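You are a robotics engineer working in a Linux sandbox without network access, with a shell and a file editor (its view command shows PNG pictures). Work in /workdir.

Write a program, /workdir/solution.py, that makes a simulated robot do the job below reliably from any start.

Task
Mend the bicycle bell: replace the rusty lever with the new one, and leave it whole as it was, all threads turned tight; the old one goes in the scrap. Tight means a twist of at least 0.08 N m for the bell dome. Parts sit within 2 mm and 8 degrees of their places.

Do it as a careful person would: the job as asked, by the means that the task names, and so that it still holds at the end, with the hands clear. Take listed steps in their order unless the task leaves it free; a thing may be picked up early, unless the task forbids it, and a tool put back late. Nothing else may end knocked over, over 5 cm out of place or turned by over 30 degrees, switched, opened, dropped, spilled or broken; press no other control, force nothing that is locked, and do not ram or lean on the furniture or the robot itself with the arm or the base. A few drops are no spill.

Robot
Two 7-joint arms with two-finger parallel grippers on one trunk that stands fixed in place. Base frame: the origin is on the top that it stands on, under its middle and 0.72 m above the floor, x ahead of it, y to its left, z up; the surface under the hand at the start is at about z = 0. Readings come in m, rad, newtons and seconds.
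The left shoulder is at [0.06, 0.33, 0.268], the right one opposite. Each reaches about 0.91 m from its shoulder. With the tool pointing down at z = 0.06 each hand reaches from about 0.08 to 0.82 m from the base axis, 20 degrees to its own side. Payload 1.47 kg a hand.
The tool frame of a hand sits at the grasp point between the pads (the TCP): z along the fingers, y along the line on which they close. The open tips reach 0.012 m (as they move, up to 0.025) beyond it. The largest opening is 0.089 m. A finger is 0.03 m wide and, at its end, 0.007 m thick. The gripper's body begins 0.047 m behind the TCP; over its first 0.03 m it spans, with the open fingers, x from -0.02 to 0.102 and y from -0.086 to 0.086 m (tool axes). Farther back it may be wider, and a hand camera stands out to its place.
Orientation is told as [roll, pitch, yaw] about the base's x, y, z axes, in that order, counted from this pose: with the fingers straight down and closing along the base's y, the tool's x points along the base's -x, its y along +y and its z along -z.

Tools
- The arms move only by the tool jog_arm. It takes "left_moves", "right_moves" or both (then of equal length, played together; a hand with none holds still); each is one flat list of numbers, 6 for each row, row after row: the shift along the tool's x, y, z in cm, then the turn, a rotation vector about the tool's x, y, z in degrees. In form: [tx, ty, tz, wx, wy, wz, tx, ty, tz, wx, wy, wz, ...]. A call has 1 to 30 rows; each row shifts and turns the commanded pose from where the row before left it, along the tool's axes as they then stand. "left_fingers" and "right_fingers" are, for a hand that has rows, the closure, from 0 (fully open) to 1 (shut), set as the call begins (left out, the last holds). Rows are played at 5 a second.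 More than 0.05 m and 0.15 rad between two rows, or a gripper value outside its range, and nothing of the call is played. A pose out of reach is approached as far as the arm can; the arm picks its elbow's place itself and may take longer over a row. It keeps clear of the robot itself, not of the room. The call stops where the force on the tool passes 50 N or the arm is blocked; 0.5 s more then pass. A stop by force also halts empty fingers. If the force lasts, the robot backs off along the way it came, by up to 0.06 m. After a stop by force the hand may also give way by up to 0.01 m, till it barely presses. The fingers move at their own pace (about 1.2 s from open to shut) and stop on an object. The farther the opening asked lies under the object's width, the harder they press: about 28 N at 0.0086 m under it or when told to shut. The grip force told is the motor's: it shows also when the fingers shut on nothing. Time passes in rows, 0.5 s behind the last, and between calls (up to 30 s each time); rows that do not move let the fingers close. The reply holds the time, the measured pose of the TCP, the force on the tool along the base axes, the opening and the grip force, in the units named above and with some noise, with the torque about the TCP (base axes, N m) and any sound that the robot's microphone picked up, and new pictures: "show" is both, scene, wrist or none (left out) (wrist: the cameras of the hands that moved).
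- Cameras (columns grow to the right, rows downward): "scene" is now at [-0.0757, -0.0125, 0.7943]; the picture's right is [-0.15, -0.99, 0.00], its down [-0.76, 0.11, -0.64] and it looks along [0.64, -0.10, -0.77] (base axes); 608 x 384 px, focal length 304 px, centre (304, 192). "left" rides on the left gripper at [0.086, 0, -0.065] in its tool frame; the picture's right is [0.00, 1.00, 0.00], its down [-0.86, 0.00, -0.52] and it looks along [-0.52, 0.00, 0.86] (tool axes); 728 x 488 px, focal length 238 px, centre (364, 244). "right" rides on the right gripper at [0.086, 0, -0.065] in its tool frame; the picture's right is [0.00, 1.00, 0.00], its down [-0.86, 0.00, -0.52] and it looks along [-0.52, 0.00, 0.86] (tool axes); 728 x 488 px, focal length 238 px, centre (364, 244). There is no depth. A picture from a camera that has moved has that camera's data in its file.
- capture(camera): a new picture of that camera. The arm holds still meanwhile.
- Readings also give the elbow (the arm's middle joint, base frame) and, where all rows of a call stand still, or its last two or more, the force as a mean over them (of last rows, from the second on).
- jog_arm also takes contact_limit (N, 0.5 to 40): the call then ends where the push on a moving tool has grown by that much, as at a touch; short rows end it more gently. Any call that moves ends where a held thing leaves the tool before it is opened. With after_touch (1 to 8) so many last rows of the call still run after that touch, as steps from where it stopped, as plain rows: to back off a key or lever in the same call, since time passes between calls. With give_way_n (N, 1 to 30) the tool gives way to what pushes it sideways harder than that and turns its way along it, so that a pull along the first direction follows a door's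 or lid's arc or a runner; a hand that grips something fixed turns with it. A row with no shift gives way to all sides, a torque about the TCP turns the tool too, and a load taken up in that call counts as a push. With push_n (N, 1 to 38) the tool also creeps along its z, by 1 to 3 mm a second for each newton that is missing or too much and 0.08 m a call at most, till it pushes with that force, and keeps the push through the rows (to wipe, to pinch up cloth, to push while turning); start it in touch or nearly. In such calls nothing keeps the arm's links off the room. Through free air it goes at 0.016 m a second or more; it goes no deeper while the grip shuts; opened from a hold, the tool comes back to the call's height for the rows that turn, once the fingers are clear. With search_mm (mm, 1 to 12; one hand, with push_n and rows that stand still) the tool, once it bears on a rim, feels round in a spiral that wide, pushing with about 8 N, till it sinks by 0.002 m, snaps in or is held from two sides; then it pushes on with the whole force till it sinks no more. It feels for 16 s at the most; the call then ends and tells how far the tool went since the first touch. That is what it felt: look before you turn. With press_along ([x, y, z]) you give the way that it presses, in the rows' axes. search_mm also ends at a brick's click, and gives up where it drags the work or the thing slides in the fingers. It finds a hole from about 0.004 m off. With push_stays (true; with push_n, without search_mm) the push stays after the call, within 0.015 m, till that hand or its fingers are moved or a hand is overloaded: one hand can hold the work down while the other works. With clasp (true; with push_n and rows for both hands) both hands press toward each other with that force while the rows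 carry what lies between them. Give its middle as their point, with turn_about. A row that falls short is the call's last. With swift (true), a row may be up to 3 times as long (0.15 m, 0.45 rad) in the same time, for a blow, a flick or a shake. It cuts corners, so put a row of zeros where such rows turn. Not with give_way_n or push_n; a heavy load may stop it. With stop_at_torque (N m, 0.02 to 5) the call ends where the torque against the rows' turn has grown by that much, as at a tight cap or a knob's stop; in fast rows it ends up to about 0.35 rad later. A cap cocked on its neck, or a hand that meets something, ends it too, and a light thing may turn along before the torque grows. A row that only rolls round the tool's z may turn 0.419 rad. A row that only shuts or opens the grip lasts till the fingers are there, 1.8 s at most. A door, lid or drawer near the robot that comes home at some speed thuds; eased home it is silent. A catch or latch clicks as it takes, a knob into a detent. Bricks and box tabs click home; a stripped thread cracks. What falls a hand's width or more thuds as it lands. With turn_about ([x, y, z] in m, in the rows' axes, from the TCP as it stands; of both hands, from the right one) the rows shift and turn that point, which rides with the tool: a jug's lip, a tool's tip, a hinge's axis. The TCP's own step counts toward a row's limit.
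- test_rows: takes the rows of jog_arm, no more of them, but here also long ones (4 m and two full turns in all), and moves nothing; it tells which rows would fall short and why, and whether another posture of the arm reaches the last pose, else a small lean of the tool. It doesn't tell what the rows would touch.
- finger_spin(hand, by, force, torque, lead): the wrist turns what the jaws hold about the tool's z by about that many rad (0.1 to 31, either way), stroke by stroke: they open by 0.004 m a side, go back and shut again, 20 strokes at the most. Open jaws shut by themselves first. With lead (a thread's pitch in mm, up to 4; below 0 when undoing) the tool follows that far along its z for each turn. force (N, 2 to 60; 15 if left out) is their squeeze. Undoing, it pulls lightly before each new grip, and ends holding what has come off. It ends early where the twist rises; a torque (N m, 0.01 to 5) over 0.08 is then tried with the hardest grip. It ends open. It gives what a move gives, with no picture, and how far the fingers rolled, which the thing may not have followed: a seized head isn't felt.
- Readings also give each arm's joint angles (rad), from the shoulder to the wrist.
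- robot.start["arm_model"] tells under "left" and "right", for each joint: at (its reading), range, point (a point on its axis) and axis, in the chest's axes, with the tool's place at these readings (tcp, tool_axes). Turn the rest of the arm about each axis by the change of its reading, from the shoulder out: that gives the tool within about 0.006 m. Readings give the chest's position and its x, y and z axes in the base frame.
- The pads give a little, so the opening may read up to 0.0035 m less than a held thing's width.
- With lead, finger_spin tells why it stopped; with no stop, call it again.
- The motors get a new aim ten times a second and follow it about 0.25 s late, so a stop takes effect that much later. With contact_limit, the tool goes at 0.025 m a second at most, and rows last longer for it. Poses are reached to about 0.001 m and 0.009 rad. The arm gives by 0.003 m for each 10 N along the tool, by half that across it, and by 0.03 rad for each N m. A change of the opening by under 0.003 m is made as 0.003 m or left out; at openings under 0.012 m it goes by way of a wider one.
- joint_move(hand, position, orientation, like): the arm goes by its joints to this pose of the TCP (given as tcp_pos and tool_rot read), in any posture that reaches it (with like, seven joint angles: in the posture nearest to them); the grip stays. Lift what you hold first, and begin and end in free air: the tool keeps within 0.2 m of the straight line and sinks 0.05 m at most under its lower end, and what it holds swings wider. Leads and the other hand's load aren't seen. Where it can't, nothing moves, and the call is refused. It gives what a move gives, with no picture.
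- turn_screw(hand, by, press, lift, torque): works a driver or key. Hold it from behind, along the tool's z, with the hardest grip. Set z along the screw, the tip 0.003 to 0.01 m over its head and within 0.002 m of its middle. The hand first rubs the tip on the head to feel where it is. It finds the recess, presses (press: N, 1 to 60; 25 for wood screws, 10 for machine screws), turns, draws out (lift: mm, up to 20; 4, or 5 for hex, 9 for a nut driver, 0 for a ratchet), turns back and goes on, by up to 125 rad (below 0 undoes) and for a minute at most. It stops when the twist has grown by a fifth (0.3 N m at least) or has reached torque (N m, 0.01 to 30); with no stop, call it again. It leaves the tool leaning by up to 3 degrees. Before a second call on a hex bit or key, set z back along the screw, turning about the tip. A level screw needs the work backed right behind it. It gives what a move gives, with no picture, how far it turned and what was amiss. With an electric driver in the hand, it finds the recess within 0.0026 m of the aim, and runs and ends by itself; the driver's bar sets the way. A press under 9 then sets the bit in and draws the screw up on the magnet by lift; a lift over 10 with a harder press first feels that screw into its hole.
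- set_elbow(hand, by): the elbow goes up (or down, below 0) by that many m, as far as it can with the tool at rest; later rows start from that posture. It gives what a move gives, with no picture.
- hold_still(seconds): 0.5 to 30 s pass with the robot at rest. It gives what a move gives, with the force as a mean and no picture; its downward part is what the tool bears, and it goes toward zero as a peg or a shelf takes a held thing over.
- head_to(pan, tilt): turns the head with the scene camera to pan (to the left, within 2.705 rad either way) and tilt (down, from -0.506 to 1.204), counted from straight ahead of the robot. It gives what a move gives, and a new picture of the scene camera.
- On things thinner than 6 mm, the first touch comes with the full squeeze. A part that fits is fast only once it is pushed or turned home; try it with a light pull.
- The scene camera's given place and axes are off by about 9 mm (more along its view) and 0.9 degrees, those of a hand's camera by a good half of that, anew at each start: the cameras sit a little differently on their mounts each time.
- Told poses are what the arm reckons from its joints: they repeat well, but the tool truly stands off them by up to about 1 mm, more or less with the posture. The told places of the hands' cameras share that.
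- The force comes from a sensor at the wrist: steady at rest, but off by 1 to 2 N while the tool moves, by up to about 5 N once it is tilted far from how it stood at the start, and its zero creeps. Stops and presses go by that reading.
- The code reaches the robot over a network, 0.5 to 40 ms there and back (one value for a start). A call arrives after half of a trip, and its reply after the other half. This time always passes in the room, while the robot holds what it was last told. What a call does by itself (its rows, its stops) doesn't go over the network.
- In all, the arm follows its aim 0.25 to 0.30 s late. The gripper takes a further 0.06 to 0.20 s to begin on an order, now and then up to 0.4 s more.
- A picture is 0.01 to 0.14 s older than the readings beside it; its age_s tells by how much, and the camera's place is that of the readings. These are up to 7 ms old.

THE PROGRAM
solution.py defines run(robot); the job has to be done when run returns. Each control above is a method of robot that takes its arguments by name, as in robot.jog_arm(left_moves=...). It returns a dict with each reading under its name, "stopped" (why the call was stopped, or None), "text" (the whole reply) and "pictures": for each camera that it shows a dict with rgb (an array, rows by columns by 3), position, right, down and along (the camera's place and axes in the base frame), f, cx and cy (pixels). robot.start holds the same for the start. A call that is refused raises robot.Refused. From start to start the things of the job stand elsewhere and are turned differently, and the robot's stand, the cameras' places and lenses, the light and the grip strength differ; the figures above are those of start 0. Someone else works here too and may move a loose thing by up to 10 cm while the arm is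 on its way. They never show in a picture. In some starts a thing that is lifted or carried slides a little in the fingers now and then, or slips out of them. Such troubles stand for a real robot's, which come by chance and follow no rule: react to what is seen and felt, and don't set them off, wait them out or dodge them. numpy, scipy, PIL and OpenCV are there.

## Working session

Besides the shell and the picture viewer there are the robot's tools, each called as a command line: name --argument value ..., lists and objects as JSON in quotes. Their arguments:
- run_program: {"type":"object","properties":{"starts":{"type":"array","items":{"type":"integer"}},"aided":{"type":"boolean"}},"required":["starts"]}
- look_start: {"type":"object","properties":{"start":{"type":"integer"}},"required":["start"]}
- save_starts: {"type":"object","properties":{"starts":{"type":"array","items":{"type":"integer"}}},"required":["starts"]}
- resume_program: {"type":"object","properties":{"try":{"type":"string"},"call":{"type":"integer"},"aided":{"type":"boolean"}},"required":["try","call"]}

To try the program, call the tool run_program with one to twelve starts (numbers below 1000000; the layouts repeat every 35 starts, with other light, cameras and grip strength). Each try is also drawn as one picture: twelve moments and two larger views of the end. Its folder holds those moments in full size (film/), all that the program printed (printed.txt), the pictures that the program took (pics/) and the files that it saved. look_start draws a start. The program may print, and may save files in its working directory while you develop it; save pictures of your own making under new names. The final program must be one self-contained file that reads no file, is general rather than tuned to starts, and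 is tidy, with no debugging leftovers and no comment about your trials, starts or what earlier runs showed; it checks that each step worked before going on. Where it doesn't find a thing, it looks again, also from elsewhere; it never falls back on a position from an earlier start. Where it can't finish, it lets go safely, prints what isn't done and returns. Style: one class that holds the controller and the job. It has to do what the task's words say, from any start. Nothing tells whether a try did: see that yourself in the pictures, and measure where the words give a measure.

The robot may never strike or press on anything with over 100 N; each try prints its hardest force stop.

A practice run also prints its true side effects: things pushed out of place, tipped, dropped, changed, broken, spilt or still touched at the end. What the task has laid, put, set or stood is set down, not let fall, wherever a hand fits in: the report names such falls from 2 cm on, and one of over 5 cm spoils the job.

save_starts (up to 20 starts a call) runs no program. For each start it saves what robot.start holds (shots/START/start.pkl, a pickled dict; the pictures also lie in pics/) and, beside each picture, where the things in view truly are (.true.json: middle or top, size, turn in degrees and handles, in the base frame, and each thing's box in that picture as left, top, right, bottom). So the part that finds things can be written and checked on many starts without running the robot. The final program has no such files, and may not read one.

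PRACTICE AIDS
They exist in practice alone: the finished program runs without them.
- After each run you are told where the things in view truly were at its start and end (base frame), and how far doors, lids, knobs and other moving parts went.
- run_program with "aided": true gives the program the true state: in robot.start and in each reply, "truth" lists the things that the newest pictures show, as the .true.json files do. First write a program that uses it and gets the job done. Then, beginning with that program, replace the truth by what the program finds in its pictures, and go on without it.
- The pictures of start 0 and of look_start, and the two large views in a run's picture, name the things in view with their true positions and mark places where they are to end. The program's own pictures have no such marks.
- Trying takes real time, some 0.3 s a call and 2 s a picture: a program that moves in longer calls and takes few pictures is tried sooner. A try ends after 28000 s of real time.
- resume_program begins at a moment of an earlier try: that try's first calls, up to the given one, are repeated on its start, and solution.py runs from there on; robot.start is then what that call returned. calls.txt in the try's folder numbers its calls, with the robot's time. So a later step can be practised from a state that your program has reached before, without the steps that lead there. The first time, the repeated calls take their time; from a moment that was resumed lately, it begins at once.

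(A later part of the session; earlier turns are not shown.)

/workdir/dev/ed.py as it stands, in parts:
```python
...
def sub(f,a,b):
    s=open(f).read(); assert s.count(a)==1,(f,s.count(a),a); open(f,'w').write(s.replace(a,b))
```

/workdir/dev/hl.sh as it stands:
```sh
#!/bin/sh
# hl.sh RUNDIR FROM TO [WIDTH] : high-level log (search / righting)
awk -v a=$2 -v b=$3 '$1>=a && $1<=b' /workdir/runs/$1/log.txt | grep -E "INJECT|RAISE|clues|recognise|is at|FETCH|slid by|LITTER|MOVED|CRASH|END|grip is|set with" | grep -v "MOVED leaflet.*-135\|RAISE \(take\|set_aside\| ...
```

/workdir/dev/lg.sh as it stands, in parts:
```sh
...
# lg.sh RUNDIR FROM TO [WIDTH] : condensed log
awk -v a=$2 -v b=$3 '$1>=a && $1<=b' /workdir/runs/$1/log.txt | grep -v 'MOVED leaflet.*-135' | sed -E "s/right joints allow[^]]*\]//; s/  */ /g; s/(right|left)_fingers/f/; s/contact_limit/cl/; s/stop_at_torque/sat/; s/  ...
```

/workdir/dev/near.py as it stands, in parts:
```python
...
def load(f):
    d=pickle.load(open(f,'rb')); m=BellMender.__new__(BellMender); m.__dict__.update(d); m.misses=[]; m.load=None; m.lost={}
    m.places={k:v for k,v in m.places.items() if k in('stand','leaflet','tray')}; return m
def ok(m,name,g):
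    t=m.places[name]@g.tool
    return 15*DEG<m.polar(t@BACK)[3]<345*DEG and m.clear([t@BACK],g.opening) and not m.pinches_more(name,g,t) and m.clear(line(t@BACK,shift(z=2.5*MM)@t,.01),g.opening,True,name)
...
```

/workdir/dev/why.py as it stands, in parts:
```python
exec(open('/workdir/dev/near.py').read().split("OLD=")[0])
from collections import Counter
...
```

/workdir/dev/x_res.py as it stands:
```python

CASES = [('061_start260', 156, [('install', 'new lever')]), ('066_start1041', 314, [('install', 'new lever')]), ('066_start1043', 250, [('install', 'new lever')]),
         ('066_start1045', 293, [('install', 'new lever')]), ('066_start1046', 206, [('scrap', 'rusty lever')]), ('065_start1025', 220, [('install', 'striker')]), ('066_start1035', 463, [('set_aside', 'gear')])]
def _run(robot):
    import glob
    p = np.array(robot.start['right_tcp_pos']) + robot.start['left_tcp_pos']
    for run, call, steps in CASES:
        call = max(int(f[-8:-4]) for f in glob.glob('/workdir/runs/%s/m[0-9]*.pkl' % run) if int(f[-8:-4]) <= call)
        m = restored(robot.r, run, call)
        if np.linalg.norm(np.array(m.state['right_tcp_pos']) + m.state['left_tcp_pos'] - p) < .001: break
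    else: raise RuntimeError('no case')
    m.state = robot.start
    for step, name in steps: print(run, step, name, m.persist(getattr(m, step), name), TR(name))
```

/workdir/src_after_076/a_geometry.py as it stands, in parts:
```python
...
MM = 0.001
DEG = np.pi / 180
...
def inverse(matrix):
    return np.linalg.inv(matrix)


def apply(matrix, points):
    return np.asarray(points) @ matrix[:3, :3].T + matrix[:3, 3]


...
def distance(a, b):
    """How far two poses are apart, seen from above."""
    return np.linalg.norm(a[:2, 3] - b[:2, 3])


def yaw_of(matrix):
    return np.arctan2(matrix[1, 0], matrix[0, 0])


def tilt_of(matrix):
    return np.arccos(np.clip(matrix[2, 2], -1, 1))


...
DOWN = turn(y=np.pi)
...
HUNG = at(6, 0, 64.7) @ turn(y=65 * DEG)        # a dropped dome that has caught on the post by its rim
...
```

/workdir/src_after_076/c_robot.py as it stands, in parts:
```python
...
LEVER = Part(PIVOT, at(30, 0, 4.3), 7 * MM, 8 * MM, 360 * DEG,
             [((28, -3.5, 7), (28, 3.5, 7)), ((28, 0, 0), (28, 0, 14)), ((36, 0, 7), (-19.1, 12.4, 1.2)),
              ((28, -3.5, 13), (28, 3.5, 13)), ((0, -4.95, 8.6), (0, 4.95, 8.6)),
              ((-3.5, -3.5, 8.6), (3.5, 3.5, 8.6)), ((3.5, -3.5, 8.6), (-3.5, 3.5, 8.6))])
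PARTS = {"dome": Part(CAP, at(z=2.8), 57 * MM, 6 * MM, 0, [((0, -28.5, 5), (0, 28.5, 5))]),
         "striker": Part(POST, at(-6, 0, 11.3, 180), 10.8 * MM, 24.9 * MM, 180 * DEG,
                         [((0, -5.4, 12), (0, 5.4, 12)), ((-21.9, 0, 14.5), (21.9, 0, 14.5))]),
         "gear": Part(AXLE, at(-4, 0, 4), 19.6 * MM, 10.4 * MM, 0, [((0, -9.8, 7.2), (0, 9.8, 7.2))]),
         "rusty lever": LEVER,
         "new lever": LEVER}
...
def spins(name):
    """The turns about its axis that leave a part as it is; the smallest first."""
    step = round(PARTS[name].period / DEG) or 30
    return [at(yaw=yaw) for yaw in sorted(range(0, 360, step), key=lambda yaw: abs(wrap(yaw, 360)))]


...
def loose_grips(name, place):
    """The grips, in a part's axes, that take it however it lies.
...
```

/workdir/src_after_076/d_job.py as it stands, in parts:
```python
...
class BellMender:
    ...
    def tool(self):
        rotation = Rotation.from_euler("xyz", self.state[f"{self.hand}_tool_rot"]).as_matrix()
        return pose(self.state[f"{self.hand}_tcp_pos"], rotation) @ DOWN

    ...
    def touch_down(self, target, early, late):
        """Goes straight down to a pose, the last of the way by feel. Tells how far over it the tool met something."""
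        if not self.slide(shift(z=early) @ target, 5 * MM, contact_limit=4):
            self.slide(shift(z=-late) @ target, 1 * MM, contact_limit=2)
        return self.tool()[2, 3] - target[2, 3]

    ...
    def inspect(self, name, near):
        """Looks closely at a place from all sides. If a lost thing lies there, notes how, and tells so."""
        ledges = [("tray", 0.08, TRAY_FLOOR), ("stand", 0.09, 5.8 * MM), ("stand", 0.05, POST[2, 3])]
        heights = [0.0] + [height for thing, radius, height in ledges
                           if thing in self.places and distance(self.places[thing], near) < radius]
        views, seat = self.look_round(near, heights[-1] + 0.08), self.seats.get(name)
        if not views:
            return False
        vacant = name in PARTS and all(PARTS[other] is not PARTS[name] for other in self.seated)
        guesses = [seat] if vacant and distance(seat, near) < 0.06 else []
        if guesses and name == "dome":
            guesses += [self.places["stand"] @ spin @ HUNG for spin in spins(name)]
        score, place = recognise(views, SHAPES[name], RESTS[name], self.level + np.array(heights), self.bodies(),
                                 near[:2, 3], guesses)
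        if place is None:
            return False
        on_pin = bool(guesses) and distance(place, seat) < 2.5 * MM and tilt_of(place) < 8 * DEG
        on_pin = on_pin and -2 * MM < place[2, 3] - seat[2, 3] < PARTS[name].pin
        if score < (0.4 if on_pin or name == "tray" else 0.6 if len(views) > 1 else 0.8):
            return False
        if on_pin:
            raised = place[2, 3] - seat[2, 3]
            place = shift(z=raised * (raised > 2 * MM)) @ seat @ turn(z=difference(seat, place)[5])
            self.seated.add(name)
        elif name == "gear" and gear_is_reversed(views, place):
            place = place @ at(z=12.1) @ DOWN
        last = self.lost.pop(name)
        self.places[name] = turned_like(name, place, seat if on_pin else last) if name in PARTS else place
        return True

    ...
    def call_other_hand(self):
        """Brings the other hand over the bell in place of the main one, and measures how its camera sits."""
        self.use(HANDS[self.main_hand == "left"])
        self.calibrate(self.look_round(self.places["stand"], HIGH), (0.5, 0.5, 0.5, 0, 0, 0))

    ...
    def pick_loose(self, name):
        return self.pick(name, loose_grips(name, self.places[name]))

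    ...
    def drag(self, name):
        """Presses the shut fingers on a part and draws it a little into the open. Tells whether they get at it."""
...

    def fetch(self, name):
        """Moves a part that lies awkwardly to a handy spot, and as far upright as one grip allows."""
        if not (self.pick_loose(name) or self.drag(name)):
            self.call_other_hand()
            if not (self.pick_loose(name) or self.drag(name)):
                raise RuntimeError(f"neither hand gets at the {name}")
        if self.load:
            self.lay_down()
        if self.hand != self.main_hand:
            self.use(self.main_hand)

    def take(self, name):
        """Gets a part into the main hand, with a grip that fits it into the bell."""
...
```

run_program --starts '[1155,1156,1157,1158,1159,1160,1161,1163,1165,1166,1174,1182]' --aided true

```text
start 1155: the program ran to its end; ended at 977 s after 619 calls; force stops 0; side effects: none; picture: runs/077_start1155/film.png
truly, at the start (base frame, m): new lever middle [0.392, -0.171, 0.007], turned 112.0 degrees; bell dome middle [0.55, -0.07, 0.084], turned 0.0 degrees; rusty lever middle [0.544, -0.098, 0.073], turned 0.0 degrees; bikebell scrap top [0.81, -0.06, 0.004], turned 0.0 degrees; leaflet middle [0.628, 0.165, 0.133], turned 5.0 degrees
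truly, at the end (base frame, m): new lever middle [0.544, -0.098, 0.073], turned 0.0 degrees; bell dome middle [0.55, -0.07, 0.084], turned 6.0 degrees; rusty lever middle [0.813, -0.058, 0.011], turned -12.0 degrees; bikebell scrap top [0.81, -0.06, 0.004], turned 0.0 degrees; leaflet middle [0.628, 0.165, 0.133], turned 5.0 degrees; scrap middle [0.81, -0.06, 0.012], turned 0.0 degrees
INJECT dome
Mishap: the dome slipped out of the fingers.
INJECT striker
Mishap: the striker slipped out of the fingers.
INJECT new lever
Mishap: the new lever slipped out of the fingers.
Mishap: the fingers did not get hold of the new lever.
Mishap: the new lever slipped out of the fingers.
Mishap: the striker has slid in the fingers.
Mishap: the dome slipped out of the fingers.
The bell is mended and the rusty lever is in the scrap.

start 1156: the program ran to its end; ended at 907 s after 610 calls; force stops 0; side effects: none; picture: runs/077_start1156/film.png
truly, at the start (base frame, m): new lever middle [0.214, -0.209, 0.007], turned -155.0 degrees; bell dome middle [0.28, -0.3, 0.084], turned -90.0 degrees; rusty lever middle [0.252, -0.294, 0.073], turned -90.0 degrees; bikebell scrap top [0.29, -0.56, 0.004], turned -90.0 degrees; leaflet middle [0.56, -0.322, 0.133], turned -75.0 degrees; scrap middle [0.29, -0.56, 0.012], turned -90.0 degrees
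truly, at the end (base frame, m): new lever middle [0.252, -0.294, 0.073], turned -89.0 degrees; bell dome middle [0.28, -0.3, 0.084], turned 122.0 degrees; rusty lever middle [0.29, -0.559, 0.011], turned 118.0 degrees; bikebell scrap top [0.29, -0.56, 0.004], turned -90.0 degrees; leaflet middle [0.56, -0.322, 0.133], turned -75.0 degrees; scrap middle [0.29, -0.56, 0.012], turned -90.0 degrees
INJECT rusty lever
Mishap: the rusty lever slipped out of the fingers.
INJECT striker
Mishap: the striker slipped out of the fingers.
Mishap: the striker has slid in the fingers.
INJECT dome
Mishap: the dome slipped out of the fingers.
The bell is mended and the rusty lever is in the scrap.

start 1157: the program ran to its end; ended at 912 s after 594 calls; force stops 0; side effects: none; picture: runs/077_start1157/film.png
truly, at the start (base frame, m): new lever middle [0.538, 0.09, 0.007], turned -49.0 degrees; bell dome middle [0.509, 0.269, 0.084], turned 45.0 degrees; rusty lever middle [0.525, 0.245, 0.073], turned 45.0 degrees; bikebell scrap top [0.686, 0.46, 0.004], turned 45.0 degrees; leaflet middle [0.365, 0.476, 0.133], turned 58.0 degrees; scrap middle [0.686, 0.46, 0.012], turned 45.0 degrees
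truly, at the end (base frame, m): new lever middle [0.525, 0.244, 0.073], turned 44.0 degrees; bell dome middle [0.509, 0.269, 0.084], turned 46.0 degrees; rusty lever middle [0.686, 0.458, 0.011], turned -21.0 degrees; bikebell scrap top [0.686, 0.46, 0.004], turned 45.0 degrees; leaflet middle [0.365, 0.476, 0.133], turned 58.0 degrees; scrap middle [0.686, 0.46, 0.012], turned 45.0 degrees
INJECT gear
Mishap: the gear slipped out of the fingers.
Mishap: the fingers did not get hold of the gear.
INJECT striker
Mishap: the striker slipped out of the fingers.
INJECT dome
Mishap: the dome slipped out of the fingers.
The bell is mended and the rusty lever is in the scrap.

start 1158: the program ran to its end; ended at 1576 s after 1300 calls; force stops 0; side effects: none; picture: runs/077_start1158/film.png
truly, at the start (base frame, m): new lever middle [0.344, -0.134, 0.007], turned -54.0 degrees; bell dome middle [0.28, -0.3, 0.084], turned -90.0 degrees; rusty lever middle [0.252, -0.294, 0.073], turned -90.0 degrees; bikebell scrap top [0.29, -0.56, 0.004], turned -90.0 degrees; leaflet middle [0.573, -0.303, 0.133], turned -82.0 degrees; scrap middle [0.29, -0.56, 0.012], turned -90.0 degrees
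truly, at the end (base frame, m): new lever middle [0.344, -0.134, 0.007], turned -54.0 degrees; double gear middle [0.401, -0.2, 0.006], turned -71.0 degrees; striker middle [0.381, -0.4, 0.009], turned -12.0 degrees; bell dome middle [0.381, -0.299, 0.013], turned -90.0 degrees; rusty lever middle [0.276, -0.322, 0.063], turned -76.0 degrees; bikebell scrap top [0.29, -0.56, 0.004], turned -90.0 degrees; leaflet middle [0.573, -0.303, 0.133], turned -82.0 degrees
INJECT striker
Mishap: the striker slipped out of the fingers.
INJECT rusty lever
Mishap: the rusty lever slipped out of the fingers.
Mishap: the fingers did not get hold of the rusty lever.
Mishap: the rusty lever was not found.
Mishap: the rusty lever was not found.
Mishap: the rusty lever was not found.
CRASH Cap('too many calls')

start 1159: the program ran to its end; ended at 1517 s after 966 calls; force stops 0; side effects: none; picture: runs/077_start1159/film.png
truly, at the start (base frame, m): new lever middle [0.282, -0.171, 0.007], turned -70.0 degrees; bell dome middle [0.28, -0.3, 0.084], turned -90.0 degrees; rusty lever middle [0.252, -0.294, 0.073], turned -90.0 degrees; bikebell scrap top [0.29, -0.56, 0.004], turned -90.0 degrees; leaflet middle [0.515, -0.215, 0.133], turned -92.0 degrees; scrap middle [0.29, -0.56, 0.012], turned -90.0 degrees
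truly, at the end (base frame, m): new lever middle [0.252, -0.294, 0.073], turned -90.0 degrees; bell dome middle [0.28, -0.3, 0.084], turned 114.0 degrees; rusty lever middle [0.29, -0.559, 0.011], turned 176.0 degrees; bikebell scrap top [0.29, -0.56, 0.004], turned -90.0 degrees; leaflet middle [0.517, -0.214, 0.133], turned -91.0 degrees; scrap middle [0.29, -0.56, 0.012], turned -90.0 degrees
Mishap: the dome slipped out of the fingers.
INJECT striker
Mishap: the striker slipped out of the fingers.
INJECT rusty lever
Mishap: the rusty lever slipped out of the fingers.
Mishap: the fingers did not get hold of the rusty lever.
Mishap: the fingers did not get hold of the rusty lever.
Mishap: the fingers did not get hold of the rusty lever.
INJECT gear
Mishap: the gear slipped out of the fingers.
Mishap: the dome slipped out of the fingers.
The bell is mended and the rusty lever is in the scrap.

start 1160: the program ran to its end; ended at 1085 s after 639 calls; force stops 0; side effects: none; picture: runs/077_start1160/film.png
truly, at the start (base frame, m): new lever middle [0.559, -0.186, 0.007], turned 148.0 degrees; bell dome middle [0.55, -0.07, 0.084], turned 0.0 degrees; rusty lever middle [0.544, -0.098, 0.073], turned 0.0 degrees; bikebell scrap top [0.81, -0.06, 0.004], turned 0.0 degrees; leaflet middle [0.626, 0.211, 0.133], turned -14.0 degrees
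truly, at the end (base frame, m): new lever middle [0.544, -0.098, 0.073], turned 0.0 degrees; bell dome middle [0.55, -0.07, 0.084], turned 5.0 degrees; rusty lever middle [0.81, -0.064, 0.011], turned -44.0 degrees; bikebell scrap top [0.81, -0.06, 0.004], turned 0.0 degrees; leaflet middle [0.626, 0.211, 0.133], turned -14.0 degrees; scrap middle [0.81, -0.06, 0.012], turned 0.0 degrees
INJECT rusty lever
Mishap: the rusty lever slipped out of the fingers.
Mishap: the new lever is not where it was.
Mishap: the fingers did not get hold of the new lever.
Mishap: the fingers did not get hold of the new lever.
Mishap: the fingers did not get hold of the new lever.
INJECT new lever
Mishap: the new lever slipped out of the fingers.
INJECT striker
Mishap: the striker slipped out of the fingers.
The bell is mended and the rusty lever is in the scrap.

start 1161: the program ran to its end; ended at 975 s after 620 calls; force stops 0; side effects: none; picture: runs/077_start1161/film.png
truly, at the start (base frame, m): new lever middle [0.632, 0.147, 0.007], turned -18.0 degrees; bell dome middle [0.509, 0.269, 0.084], turned 45.0 degrees; rusty lever middle [0.525, 0.245, 0.073], turned 45.0 degrees; bikebell scrap top [0.686, 0.46, 0.004], turned 45.0 degrees; leaflet middle [0.368, 0.444, 0.133], turned 55.0 degrees
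truly, at the end (base frame, m): new lever middle [0.524, 0.245, 0.073], turned 45.0 degrees; bell dome middle [0.509, 0.269, 0.084], turned 46.0 degrees; rusty lever middle [0.686, 0.461, 0.011], turned 69.0 degrees; bikebell scrap top [0.686, 0.46, 0.004], turned 45.0 degrees; leaflet middle [0.368, 0.444, 0.133], turned 55.0 degrees; scrap middle [0.686, 0.46, 0.012], turned 45.0 degrees
INJECT striker
Mishap: the striker slipped out of the fingers.
INJECT gear
Mishap: the gear slipped out of the fingers.
Mishap: the fingers did not get hold of the new lever.
INJECT new lever
Mishap: the new lever slipped out of the fingers.
The bell is mended and the rusty lever is in the scrap.

start 1163: the program ran to its end; ended at 996 s after 684 calls; force stops 0; side effects: none; picture: runs/077_start1163/film.png
truly, at the start (base frame, m): new lever middle [0.185, -0.336, 0.007], turned 172.0 degrees; bell dome middle [0.28, -0.3, 0.084], turned -90.0 degrees; rusty lever middle [0.252, -0.294, 0.073], turned -90.0 degrees; bikebell scrap top [0.29, -0.56, 0.004], turned -90.0 degrees; leaflet middle [0.529, -0.359, 0.133], turned -88.0 degrees; scrap middle [0.29, -0.56, 0.012], turned -90.0 degrees
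truly, at the end (base frame, m): new lever middle [0.252, -0.294, 0.073], turned -89.0 degrees; bell dome middle [0.28, -0.3, 0.084], turned 74.0 degrees; rusty lever middle [0.289, -0.559, 0.011], turned -151.0 degrees; bikebell scrap top [0.29, -0.56, 0.004], turned -90.0 degrees; leaflet middle [0.529, -0.359, 0.133], turned -88.0 degrees; scrap middle [0.29, -0.56, 0.012], turned -90.0 degrees
INJECT gear
Mishap: the gear slipped out of the fingers.
Mishap: the fingers did not get hold of the new lever.
INJECT gear
Mishap: the gear slipped out of the fingers.
INJECT dome
Mishap: the dome slipped out of the fingers.
The bell is mended and the rusty lever is in the scrap.

start 1165: the program ran to its end; ended at 1190 s after 659 calls; force stops 0; side effects: none; picture: runs/077_start1165/film.png
truly, at the start (base frame, m): new lever middle [0.522, 0.028, 0.007], turned -62.0 degrees; bell dome middle [0.55, -0.07, 0.084], turned 0.0 degrees; rusty lever middle [0.544, -0.098, 0.073], turned 0.0 degrees; bikebell scrap top [0.81, -0.06, 0.004], turned 0.0 degrees; leaflet middle [0.638, 0.235, 0.133], turned -7.0 degrees; leaflet middle [0.45, 0.551, 0.133], turned 180.0 degrees
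truly, at the end (base frame, m): new lever middle [0.544, -0.098, 0.073], turned 0.0 degrees; bell dome middle [0.55, -0.07, 0.084], turned 5.0 degrees; rusty lever middle [0.798, -0.051, 0.011], turned 113.0 degrees; bikebell scrap top [0.81, -0.06, 0.004], turned 0.0 degrees; scrap middle [0.81, -0.06, 0.012], turned 0.0 degrees; leaflet middle [0.638, 0.235, 0.133], turned -7.0 degrees
INJECT striker
Mishap: the striker slipped out of the fingers.
Mishap: the striker is not where it was.
Mishap: the gear slipped out of the fingers.
INJECT rusty lever
Mishap: the rusty lever slipped out of the fingers.
Mishap: the fingers did not get hold of the rusty lever.
Mishap: the fingers did not get hold of the rusty lever.
INJECT gear
Mishap: the gear slipped out of the fingers.
The bell is mended and the rusty lever is in the scrap.

start 1166: the program ran to its end; ended at 692 s after 417 calls; force stops 0; side effects: none; picture: runs/077_start1166/film.png
truly, at the start (base frame, m): new lever middle [0.165, -0.176, 0.007], turned 25.0 degrees; bell dome middle [0.28, -0.3, 0.084], turned -90.0 degrees; rusty lever middle [0.252, -0.294, 0.073], turned -90.0 degrees; bikebell scrap top [0.29, -0.56, 0.004], turned -90.0 degrees; leaflet middle [0.548, -0.291, 0.133], turned -91.0 degrees; scrap middle [0.29, -0.56, 0.012], turned -90.0 degrees
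truly, at the end (base frame, m): new lever middle [0.252, -0.294, 0.073], turned -90.0 degrees; bell dome middle [0.28, -0.3, 0.084], turned -88.0 degrees; rusty lever middle [0.288, -0.56, 0.011], turned -151.0 degrees; bikebell scrap top [0.29, -0.56, 0.004], turned -90.0 degrees; leaflet middle [0.548, -0.291, 0.133], turned -91.0 degrees; scrap middle [0.29, -0.56, 0.012], turned -90.0 degrees
INJECT gear
Mishap: the gear slipped out of the fingers.
INJECT new lever
Mishap: the new lever slipped out of the fingers.
INJECT gear
Mishap: the gear slipped out of the fingers.
The bell is mended and the rusty lever is in the scrap.

start 1174: the program ran to its end; ended at 722 s after 438 calls; force stops 0; side effects: none; picture: runs/077_start1174/film.png
truly, at the start (base frame, m): new lever middle [0.457, -0.208, 0.007], turned -174.0 degrees; bell dome middle [0.55, -0.07, 0.084], turned 0.0 degrees; rusty lever middle [0.544, -0.098, 0.073], turned 0.0 degrees; bikebell scrap top [0.567, -0.191, 0.004], turned 118.0 degrees; leaflet middle [0.69, 0.13, 0.133], turned -13.0 degrees; scrap middle [0.567, -0.191, 0.012], turned 118.0 degrees
truly, at the end (base frame, m): new lever middle [0.544, -0.098, 0.073], turned 0.0 degrees; bell dome middle [0.55, -0.07, 0.084], turned 11.0 degrees; rusty lever middle [0.567, -0.195, 0.015], turned -170.0 degrees; bikebell scrap top [0.567, -0.191, 0.004], turned 118.0 degrees; scrap middle [0.567, -0.191, 0.012], turned 118.0 degrees; leaflet middle [0.69, 0.13, 0.133], turned -13.0 degrees
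INJECT dome
Mishap: the dome slipped out of the fingers.
INJECT striker
Mishap: the striker slipped out of the fingers.
INJECT rusty lever
Mishap: the rusty lever slipped out of the fingers.
The bell is mended and the rusty lever is in the scrap.

start 1182: the program ran to its end; ended at 891 s after 533 calls; force stops 0; side effects: none; picture: runs/077_start1182/film.png
truly, at the start (base frame, m): new lever middle [0.551, -0.063, 0.007], turned 119.0 degrees; bell dome middle [0.438, 0.127, 0.084], turned 45.0 degrees; rusty lever middle [0.454, 0.104, 0.073], turned 45.0 degrees; bikebell scrap top [0.615, 0.318, 0.004], turned 45.0 degrees; scrap middle [0.615, 0.318, 0.012], turned 45.0 degrees; leaflet middle [0.212, 0.237, 0.133], turned 43.0 degrees
truly, at the end (base frame, m): new lever middle [0.454, 0.104, 0.073], turned 45.0 degrees; bell dome middle [0.438, 0.127, 0.084], turned 47.0 degrees; rusty lever middle [0.616, 0.318, 0.015], turned 178.0 degrees; bikebell scrap top [0.615, 0.318, 0.004], turned 45.0 degrees; leaflet middle [0.228, 0.228, 0.133], turned 45.0 degrees; scrap middle [0.615, 0.318, 0.012], turned 45.0 degrees
INJECT gear
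Mishap: the gear slipped out of the fingers.
INJECT rusty lever
Mishap: the rusty lever slipped out of the fingers.
INJECT new lever
Mishap: the new lever slipped out of the fingers.
The bell is mended and the rusty lever is in the scrap.
```

```bash
cd /workdir; python3 dev/verdict.py 077 | cut -c1-32 | tr '\n' ';'; echo; grep -c "leant on\|flipped over" runs/077*/log.txt | grep -v ":0"; for r in 1160 1161 1163 1159 1165 1155 1157; do echo "== $r"; grep -B4 "RAISE close_on" runs/077_start$r/log.txt | grep " \. \|MOVED" | sed -E "s/  */ /g; s/, /,/g; s/(right|left)_fingers/f/; s/ jog_a//; s/contact_limit/cl/; s/ el [0-9]+//" | cut -c1-135 | awk '!/f.: 0\.[0-9]+\} .* w(20|21|17|18|66|67|30)\./' | head -8; done; sh dev/hl.sh 077_start1158 200 620 140 | grep -v clues | head -20
```

```text
077_start1155 L0 ok  619 y+2 the;077_start1156 L1 ok  610 y-1 the;077_start1157 L2 ok  594 y-79 th;077_start1158 L3 BAD 1301 lev 19;077_start1159 L4 ok  966 y+159 t;077_start1160 L5 ok  639 y+6 the;077_start1161 L6 ok  620 y+177 t;077_start1163 L8 ok  684 y+121 t;077_start1165 L10 ok  659 y+56 t;077_start1166 L11 ok  417 y+12 t;077_start1174 L19 ok  438 y+0 th;077_start1182 L27 ok  533 y-178 ;
== 1160
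 267 437.1 . r 6 {'cl': 4} (534.4 -154.1 29.3 y63.6 t0.1) F [ 0.3 -0.4 0.8] Tz 0.03 w20.8 
 268 438.5 . r 1 {'f': 1.0} (534.5 -154.1 29.5 y63.6 t0.1) F [-5.7 -0.5 17.6] Tz 0.02 w7.5 
 296 503.6 . r 6 {'cl': 4} (529.5 -152.1 29.5 y62.3 t0.3) F [ 0.6 -0.5 0.4] Tz 0.02 w20.8 
 297 504.9 . r 1 {'f': 1.0} (530.3 -151.9 31.0 y62.3 t0.3) F [-0.2 -0.5 3.3] Tz 0.02 w0.0 
 325 570.5 . r 7 {'cl': 4} (528.4 -146.7 29.8 y64.3 t0.2) F [ 0.3 -0.3 0.5] Tz 0.03 w20.8 
 326 571.9 . r 1 {'f': 1.0} (528.7 -146.4 31.7 y64.3 t0.3) F [-0.7 -0.5 4.3] Tz 0.01 w6.8 
== 1161
 414 634.9 . l 6 {'cl': 4} (633.5 158.1 30.4 y-173.2 t14.9) F [0.9 0.6 0.8] Tz 0.01 w21.3 
 415 636.0 . l 1 {'f': 1.0} (633.8 157.8 32.3 y-173.2 t14.9) F [0.4 0.3 3.8] Tz 0.01 w0.0 
== 1163
 270 354.5 . r 6 {'cl': 4} (189.3 -343.7 30.8 y61.1 t30.0) F [0.5 0.4 0.2] Tz -0.02 w20.8 
 271 355.9 . r 1 {'f': 1.0} (190.9 -342.8 32.1 y61.6 t29.8) F [1.3 1.4 5.4] Tz 0.01 w0.0 
== 1159
 513 775.5 . r 6 {'cl': 4} (327.1 -487.0 28.6 y81.7 t0.2) F [-1.2 0.3 0. ] Tz -0.04 w20.8 
 514 776.6 . r 1 {'f': 1.0} (327.6 -487.2 30.1 y81.7 t0.2) F [-2.1 -0.1 3.9] Tz -0.03 w0.0 
 541 822.1 . r 6 {'cl': 4} (326.6 -486.9 28.8 y-97.3 t0.2) F [-0.8 0.2 -0.3] Tz -0.03 w21.2 
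 542 823.4 . r 1 {'f': 1.0} (327.1 -487.7 30.1 y-97.2 t0.2) F [-1.1 0.2 -0.6] Tz -0.04 w0.0 stopped in row 1 (right hand): the held thi
 571 878.5 . r 6 {'cl': 4} (327.9 -483.1 29.3 y82.7 t0.3) F [-1. 0.3 -0.1] Tz -0.04 w21.2 
 572 879.9 . r 1 {'f': 1.0} (328.5 -483.4 30.4 y82.7 t0.4) F [-1.5 0.4 3.4] Tz -0.04 w6.8 
== 1165
 351 590.1 . r 1 {'f': 0.67} (793.5 -94.3 63.8 y50.5 t30.0) F [-0.2 0.1 0.3] Tz -0.01 w29.2 
 352 592.1 . r 7 {'cl': 4} (803.3 -82.8 37.5 y50.3 t30.2) F [-0.1 -0.1 0.6] Tz 0.0 w29.2 
 353 592.1 MOVED rusty lever [0.806,-0.082,0.015] -135.0 90 -> [0.81,-0.086,0.015] -127.0 90
 353 593.5 . r 1 {'f': 1.0} (803.3 -82.9 37.3 y50.3 t30.2) F [-0.1 0. 0.4] Tz 0.0 w2.4 
 410 738.8 . r 1 {'f': 0.41} (798.7 -78.0 63.1 y-150.8 t30.1) F [-0.6 -0.1 0.6] Tz -0.01 w52.8 
 411 740.8 . r 7 {'cl': 4} (811.4 -69.6 37.2 y-150.8 t30.1) F [-0.5 -0.1 0.9] Tz 0.0 w52.8 
 412 740.8 MOVED rusty lever [0.818,-0.071,0.015] -103.0 90 -> [0.815,-0.075,0.015] -149.0 90
 412 742.4 . r 1 {'f': 1.0} (811.7 -69.6 38.4 y-150.8 t30.2) F [0.2 0.2 3.4] Tz -0.02 w2.4 
== 1155
 341 525.3 . r 6 {'cl': 4} (455.7 -121.4 29.3 y-2.9 t0.1) F [0.2 0.3 0. ] Tz 0.0 w20.5 
 342 526.9 . r 1 {'f': 1.0} (456.2 -121.1 30.3 y-2.9 t0.2) F [-1.2 -1.4 9.2] Tz 0.0 w0.0 
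== 1157
 231 353.2 . l 2 {'f': 0.67} (434.4 116.0 54.9 y-1.0 t0.2) F [-0.2 -0.1 0.5] Tz 0.0 w28.8 
 232 355.5 . l 7 {'cl': 4} (433.9 117.2 25.4 y-0.6 t0.2) F [-0.2 -0.2 1. ] Tz 0.01 w28.8 stopped in row 7 (left hand): F changed by as 
 233 355.5 MOVED double gear [0.445,0.117,0.007] -138.0 46 -> [0.446,0.117,0.011] -150.0 94
 233 357.4 . l 1 {'f': 0.91} (433.9 117.2 25.6 y-0.6 t0.1) F [ 0. -0.1 0.4] Tz 0.01 w14.4 
252 INJECT rusty lever (276 -307 100 y154 t0)
253 MOVED rusty lever [0.266,-0.309,0.108] -95 0 -> [0.276,-0.322,0.063] -76 90
255 RAISE reach_tray the rusty lever slipped out of the fingers
293 recognise [41,42,43,44] 0.69 (284 -329 69 y104 t89)
293 is at (284 -329 69 y104 t89) tilt 90 mid (276 -321 62 y0 t0) False TRUE [0.276,-0.322,0.063] y-76 t90
300 RAISE close_on the fingers did not get hold of the rusty lever
341 recognise [50,51,52,53] 0.47 (284 -329 73 y-75 t68)
359 recognise [54,55,56,57] 0.56 (284 -329 72 y-75 t77)
584 recognise [98,99,100,101] 0.44 (284 -329 73 y-76 t73)
600 recognise [102,103,104,105] 0.51 (284 -329 73 y-75 t69)
```

```bash
cd /workdir; cat > dev/why2.py <<'E'
exec(open('/workdir/dev/near.py').read().split("OLD=")[0].replace("if k in('stand','leaflet','tray')",""))
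import glob
for run,call,name in (('077_start1160',265,'new lever'),('077_start1161',412,'new lever'),('077_start1163',268,'new lever'),('077_start1159',511,'rusty lever'),('077_start1155',339,'new lever')):
    f=[f for f in sorted(glob.glob('runs/%s/m0*.pkl'%run)) if int(f[-8:-4])<=call][-1]; m=load(f); p=m.places[name]
    print(f,'lever',(p[:3,3]*1000).round(),'yaw %.0f'%(yaw_of(p)/DEG),{k:(apply(inverse(p),v[:3,3])[:2]*1000).round().tolist() for k,v in m.places.items() if k!=name and distance(v,p)<.11})
    out=[]
    for g in loose_grips(name,p):
        if ok(m,name,g): out.append('%s%.0f/%.0f'%('F' if g.least>3*MM else 'r',g.width/MM,tilt_of(p@g.tool@DOWN)/DEG))
    print('   ',len(out),[*dict.fromkeys(out)][:16])
E
OMP_NUM_THREADS=1 python3 dev/why2.py
```

```text
runs/077_start1160/m0265.pkl lever [ 534. -155.    1.] yaw 64 {'stand': [84.0, 23.0], 'striker': [-28.0, 46.0], 'gear': [43.0, -96.0]}
    122 ['F10/0', 'F7/0', 'F7/15', 'F10/15', 'F7/30', 'F10/30', 'F7/42', 'F7/45', 'F10/42', 'F10/45', 'F10/58', 'r28/0', 'r41/0', 'r21/0', 'r28/15', 'r41/15']
runs/077_start1161/m0412.pkl lever [632. 157.  -0.] yaw -128 {'dome': [54.0, -74.0], 'striker': [-87.0, -57.0]}
    41 ['F10/15', 'F7/68', 'r21/15', 'r31/15', 'r57/15', 'r55/15', 'r53/15', 'r44/15', 'r21/30', 'r47/30', 'r55/30']
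runs/077_start1163/m0268.pkl lever [ 186. -347.   -0.] yaw 61 {'stand': [86.0, -59.0]}
    15 ['F10/30', 'F7/58', 'F10/58', 'F7/68', 'F10/68', 'r51/30']
runs/077_start1159/m0511.pkl lever [ 327. -487.   -1.] yaw 82 {'tray': [-80.0, 25.0], 'dome': [51.0, -27.0]}
    27 ['F10/0', 'F10/15', 'F10/30', 'r26/0', 'r29/0', 'r21/0', 'r26/15', 'r29/15', 'r26/45']
runs/077_start1155/m0339.pkl lever [ 455. -121.   -0.] yaw -3 {'stand': [92.0, 55.0], 'gear': [-41.0, 99.0]}
    122 ['F10/0', 'F7/0', 'F7/15', 'F10/15', 'F10/30', 'F10/58', 'r53/0', 'r57/0', 'r44/0', 'r55/0', 'r32/0', 'r22/0', 'r53/15', 'r57/15', 'r55/30', 'r57/30']
```

```bash
cd /workdir; sh dev/lg.sh 077_start1158 296 300 170 | grep -v "RAISE\|look"; cat > /tmp/e.py <<'E'
exec(open('/workdir/dev/ed.py').read())
sub(R,'''             [((28, -3.5, 7), (28, 3.5, 7)), ((28, 0, 0), (28, 0, 14)), ((36, 0, 7), (-19.1, 12.4, 1.2)),
              ((28, -3.5, 13), (28, 3.5, 13)), ((0, -4.95, 8.6), (0, 4.95, 8.6)),
              ((-3.5, -3.5, 8.6), (3.5, 3.5, 8.6)), ((3.5, -3.5, 8.6), (-3.5, 3.5, 8.6))])''',
'''             [((28, -3.5, 7), (28, 3.5, 7)), ((28, -3.5, 13), (28, 3.5, 13)), ((28, 0, 0), (28, 0, 14)),
              ((36, 0, 7), (-19.1, 12.4, 1.2))])''')
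sub(J,'''    def fetch(self, name):
        """Moves a part that lies awkwardly to a handy spot, and as far upright as one grip allows."""
        if not (self.pick_loose(name) or self.drag(name)):
            self.call_other_hand()
            if not (self.pick_loose(name) or self.drag(name)):
                raise RuntimeError(f"neither hand gets at the {name}")
''','''    def fetch(self, name):
        """Moves a part that lies awkwardly to a handy spot, and as far upright as one grip allows.

        Where grips have failed, every third try is to drag it first.
        """
        tries = sum(distance(miss, self.places[name]) < 0.06 for miss in self.misses)
        means = (self.drag, self.pick_loose) if tries % 3 == 2 else (self.pick_loose, self.drag)
        if not any(move(name) for move in means):
            self.call_other_hand()
            if not any(move(name) for move in means):
                raise RuntimeError(f"neither hand gets at the {name}")
''')
sub(J,'''        vacant = name in PARTS and all(PARTS[other] is not PARTS[name] for other in self.seated)
        guesses = [seat] if vacant and distance(seat, near) < 0.06 else []
        if guesses and name == "dome":
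            guesses += [self.places["stand"] @ spin @ HUNG for spin in spins(name)]
''','''        vacant = name in PARTS and all(PARTS[other] is not PARTS[name] for other in self.seated)
        guesses = [self.lost[name]] + [seat] * vacant
        if name == "dome":
            guesses += [self.places["stand"] @ spin @ HUNG for spin in spins(name)]
        guesses = [guess for guess in guesses if distance(guess, near) < 0.06]
''')
sub(J,'''        on_pin = bool(guesses) and distance''','''        on_pin = vacant and distance''')
E
python3 /tmp/e.py; awk 'length>120' src/*.py; python3 - <<'E'
s=open('/workdir/dev/x_res.py').read()
s=s.replace("CASES = [","CASES = [('077_start1158', 293, [('scrap', 'rusty lever')]), ('077_start1159', 505, [('scrap', 'rusty lever')]), ")
open('/workdir/dev/x_res.py','w').write(s)
E
ls runs/077_start1159/m0{49,50,51}*.pkl; ./build.sh dev dev/x_res.py; sed -n '/def inspect/,/return True/p' src/d_job.py
```

```text
 296 430.9 . r 6 {f: 0.29} (281.9 -317.0 126.0 y50.3 t15.0) F [-1.2 0.3 1.8] Tz 0.03 w62.7 
 297 432.1 . r set_e 0 {by: 0.3} (282.1 -317.0 126.2 y50.3 t14.8) F [-1. 0. 1.9] Tz 0.02 w62.7 
 297 432.1 CONFIRM rusty lever
 298 432.1 fit rusty lever v45 share 0.81 (285.5 -329.8 69.9 y103.3 t89.7) moved [-0.5 0.0 -0.5 0.0 1.3 -0.0] TRUE [0.276, -0.322, 0.063] y-76.0 t90
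 298 432.1 fit rusty lever v45 share 0.82 (285.5 -329.8 69.9 y103.3 t89.7) moved [-0.5 0.0 -0.5 0.0 1.2 -0.0] TRUE [0.276, -0.322, 0.063] y-76.0 t90
 298 432.1 -> confirm True
 298 432.1 CLOSE_ON rusty lever
 299 433.1 . r 1 {f: 0.29} (279.4 -319.9 111.5 y48.6 t15.1) F [-0.7 0.1 1.9] Tz 0.02 w62.7 
 300 435.0 . r 6 {cl: 4} (276.3 -324.7 89.6 y48.6 t15.0) F [-1.7 -0.1 3.3] Tz 0.04 w63.2 STOP 6  
 300 435.0 RECOVER rusty lever
runs/077_start1159/m0492.pkl
runs/077_start1159/m0495.pkl
runs/077_start1159/m0499.pkl
runs/077_start1159/m0503.pkl
runs/077_start1159/m0507.pkl
runs/077_start1159/m0511.pkl
1889 solution.py
    def inspect(self, name, near):
        """Looks closely at a place from all sides. If a lost thing lies there, notes how, and tells so."""
        ledges = [("tray", 0.08, TRAY_FLOOR), ("stand", 0.09, 5.8 * MM), ("stand", 0.05, POST[2, 3])]
        heights = [0.0] + [height for thing, radius, height in ledges
                           if thing in self.places and distance(self.places[thing], near) < radius]
        views, seat = self.look_round(near, heights[-1] + 0.08), self.seats.get(name)
        if not views:
            return False
        vacant = name in PARTS and all(PARTS[other] is not PARTS[name] for other in self.seated)
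        guesses = [self.lost[name]] + [seat] * vacant
        if name == "dome":
            guesses += [self.places["stand"] @ spin @ HUNG for spin in spins(name)]
        guesses = [guess for guess in guesses if distance(guess, near) < 0.06]
        score, place = recognise(views, SHAPES[name], RESTS[name], self.level + np.array(heights), self.bodies(),
                                 near[:2, 3], guesses)
        if place is None:
            return False
        on_pin = vacant and distance(place, seat) < 2.5 * MM and tilt_of(place) < 8 * DEG
        on_pin = on_pin and -2 * MM < place[2, 3] - seat[2, 3] < PARTS[name].pin
        if score < (0.4 if on_pin or name == "tray" else 0.6 if len(views) > 1 else 0.8):
            return False
        if on_pin:
            raised = place[2, 3] - seat[2, 3]
            place = shift(z=raised * (raised > 2 * MM)) @ seat @ turn(z=difference(seat, place)[5])
            self.seated.add(name)
        elif name == "gear" and gear_is_reversed(views, place):
            place = place @ at(z=12.1) @ DOWN
        last = self.lost.pop(name)
        self.places[name] = turned_like(name, place, seat if on_pin else last) if name in PARTS else place
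        return True
```

```bash
cd /workdir && ls && wc -l src/*.py solution.py && cat build.sh
```

```text
build.sh
dev
pics
runs
shots
solution.py
src
src_after_076
src_before_drag
src_before_flip
src_before_glare
start0
view
   227 src/a_geometry.py
   280 src/b_vision.py
   318 src/c_robot.py
   922 src/d_job.py
  1889 solution.py
  3636 total
#!/bin/sh
cd /workdir; cat src/a_geometry.py src/b_vision.py src/c_robot.py src/d_job.py > solution.py
[ "$1" = dev ] && cat dev/debug.py >> solution.py
[ -n "$2" ] && cat "$2" >> solution.py
python3 -m pyflakes solution.py 2>/dev/null; python3 -c "import ast;ast.parse(open('solution.py').read())"; wc -l solution.py
```

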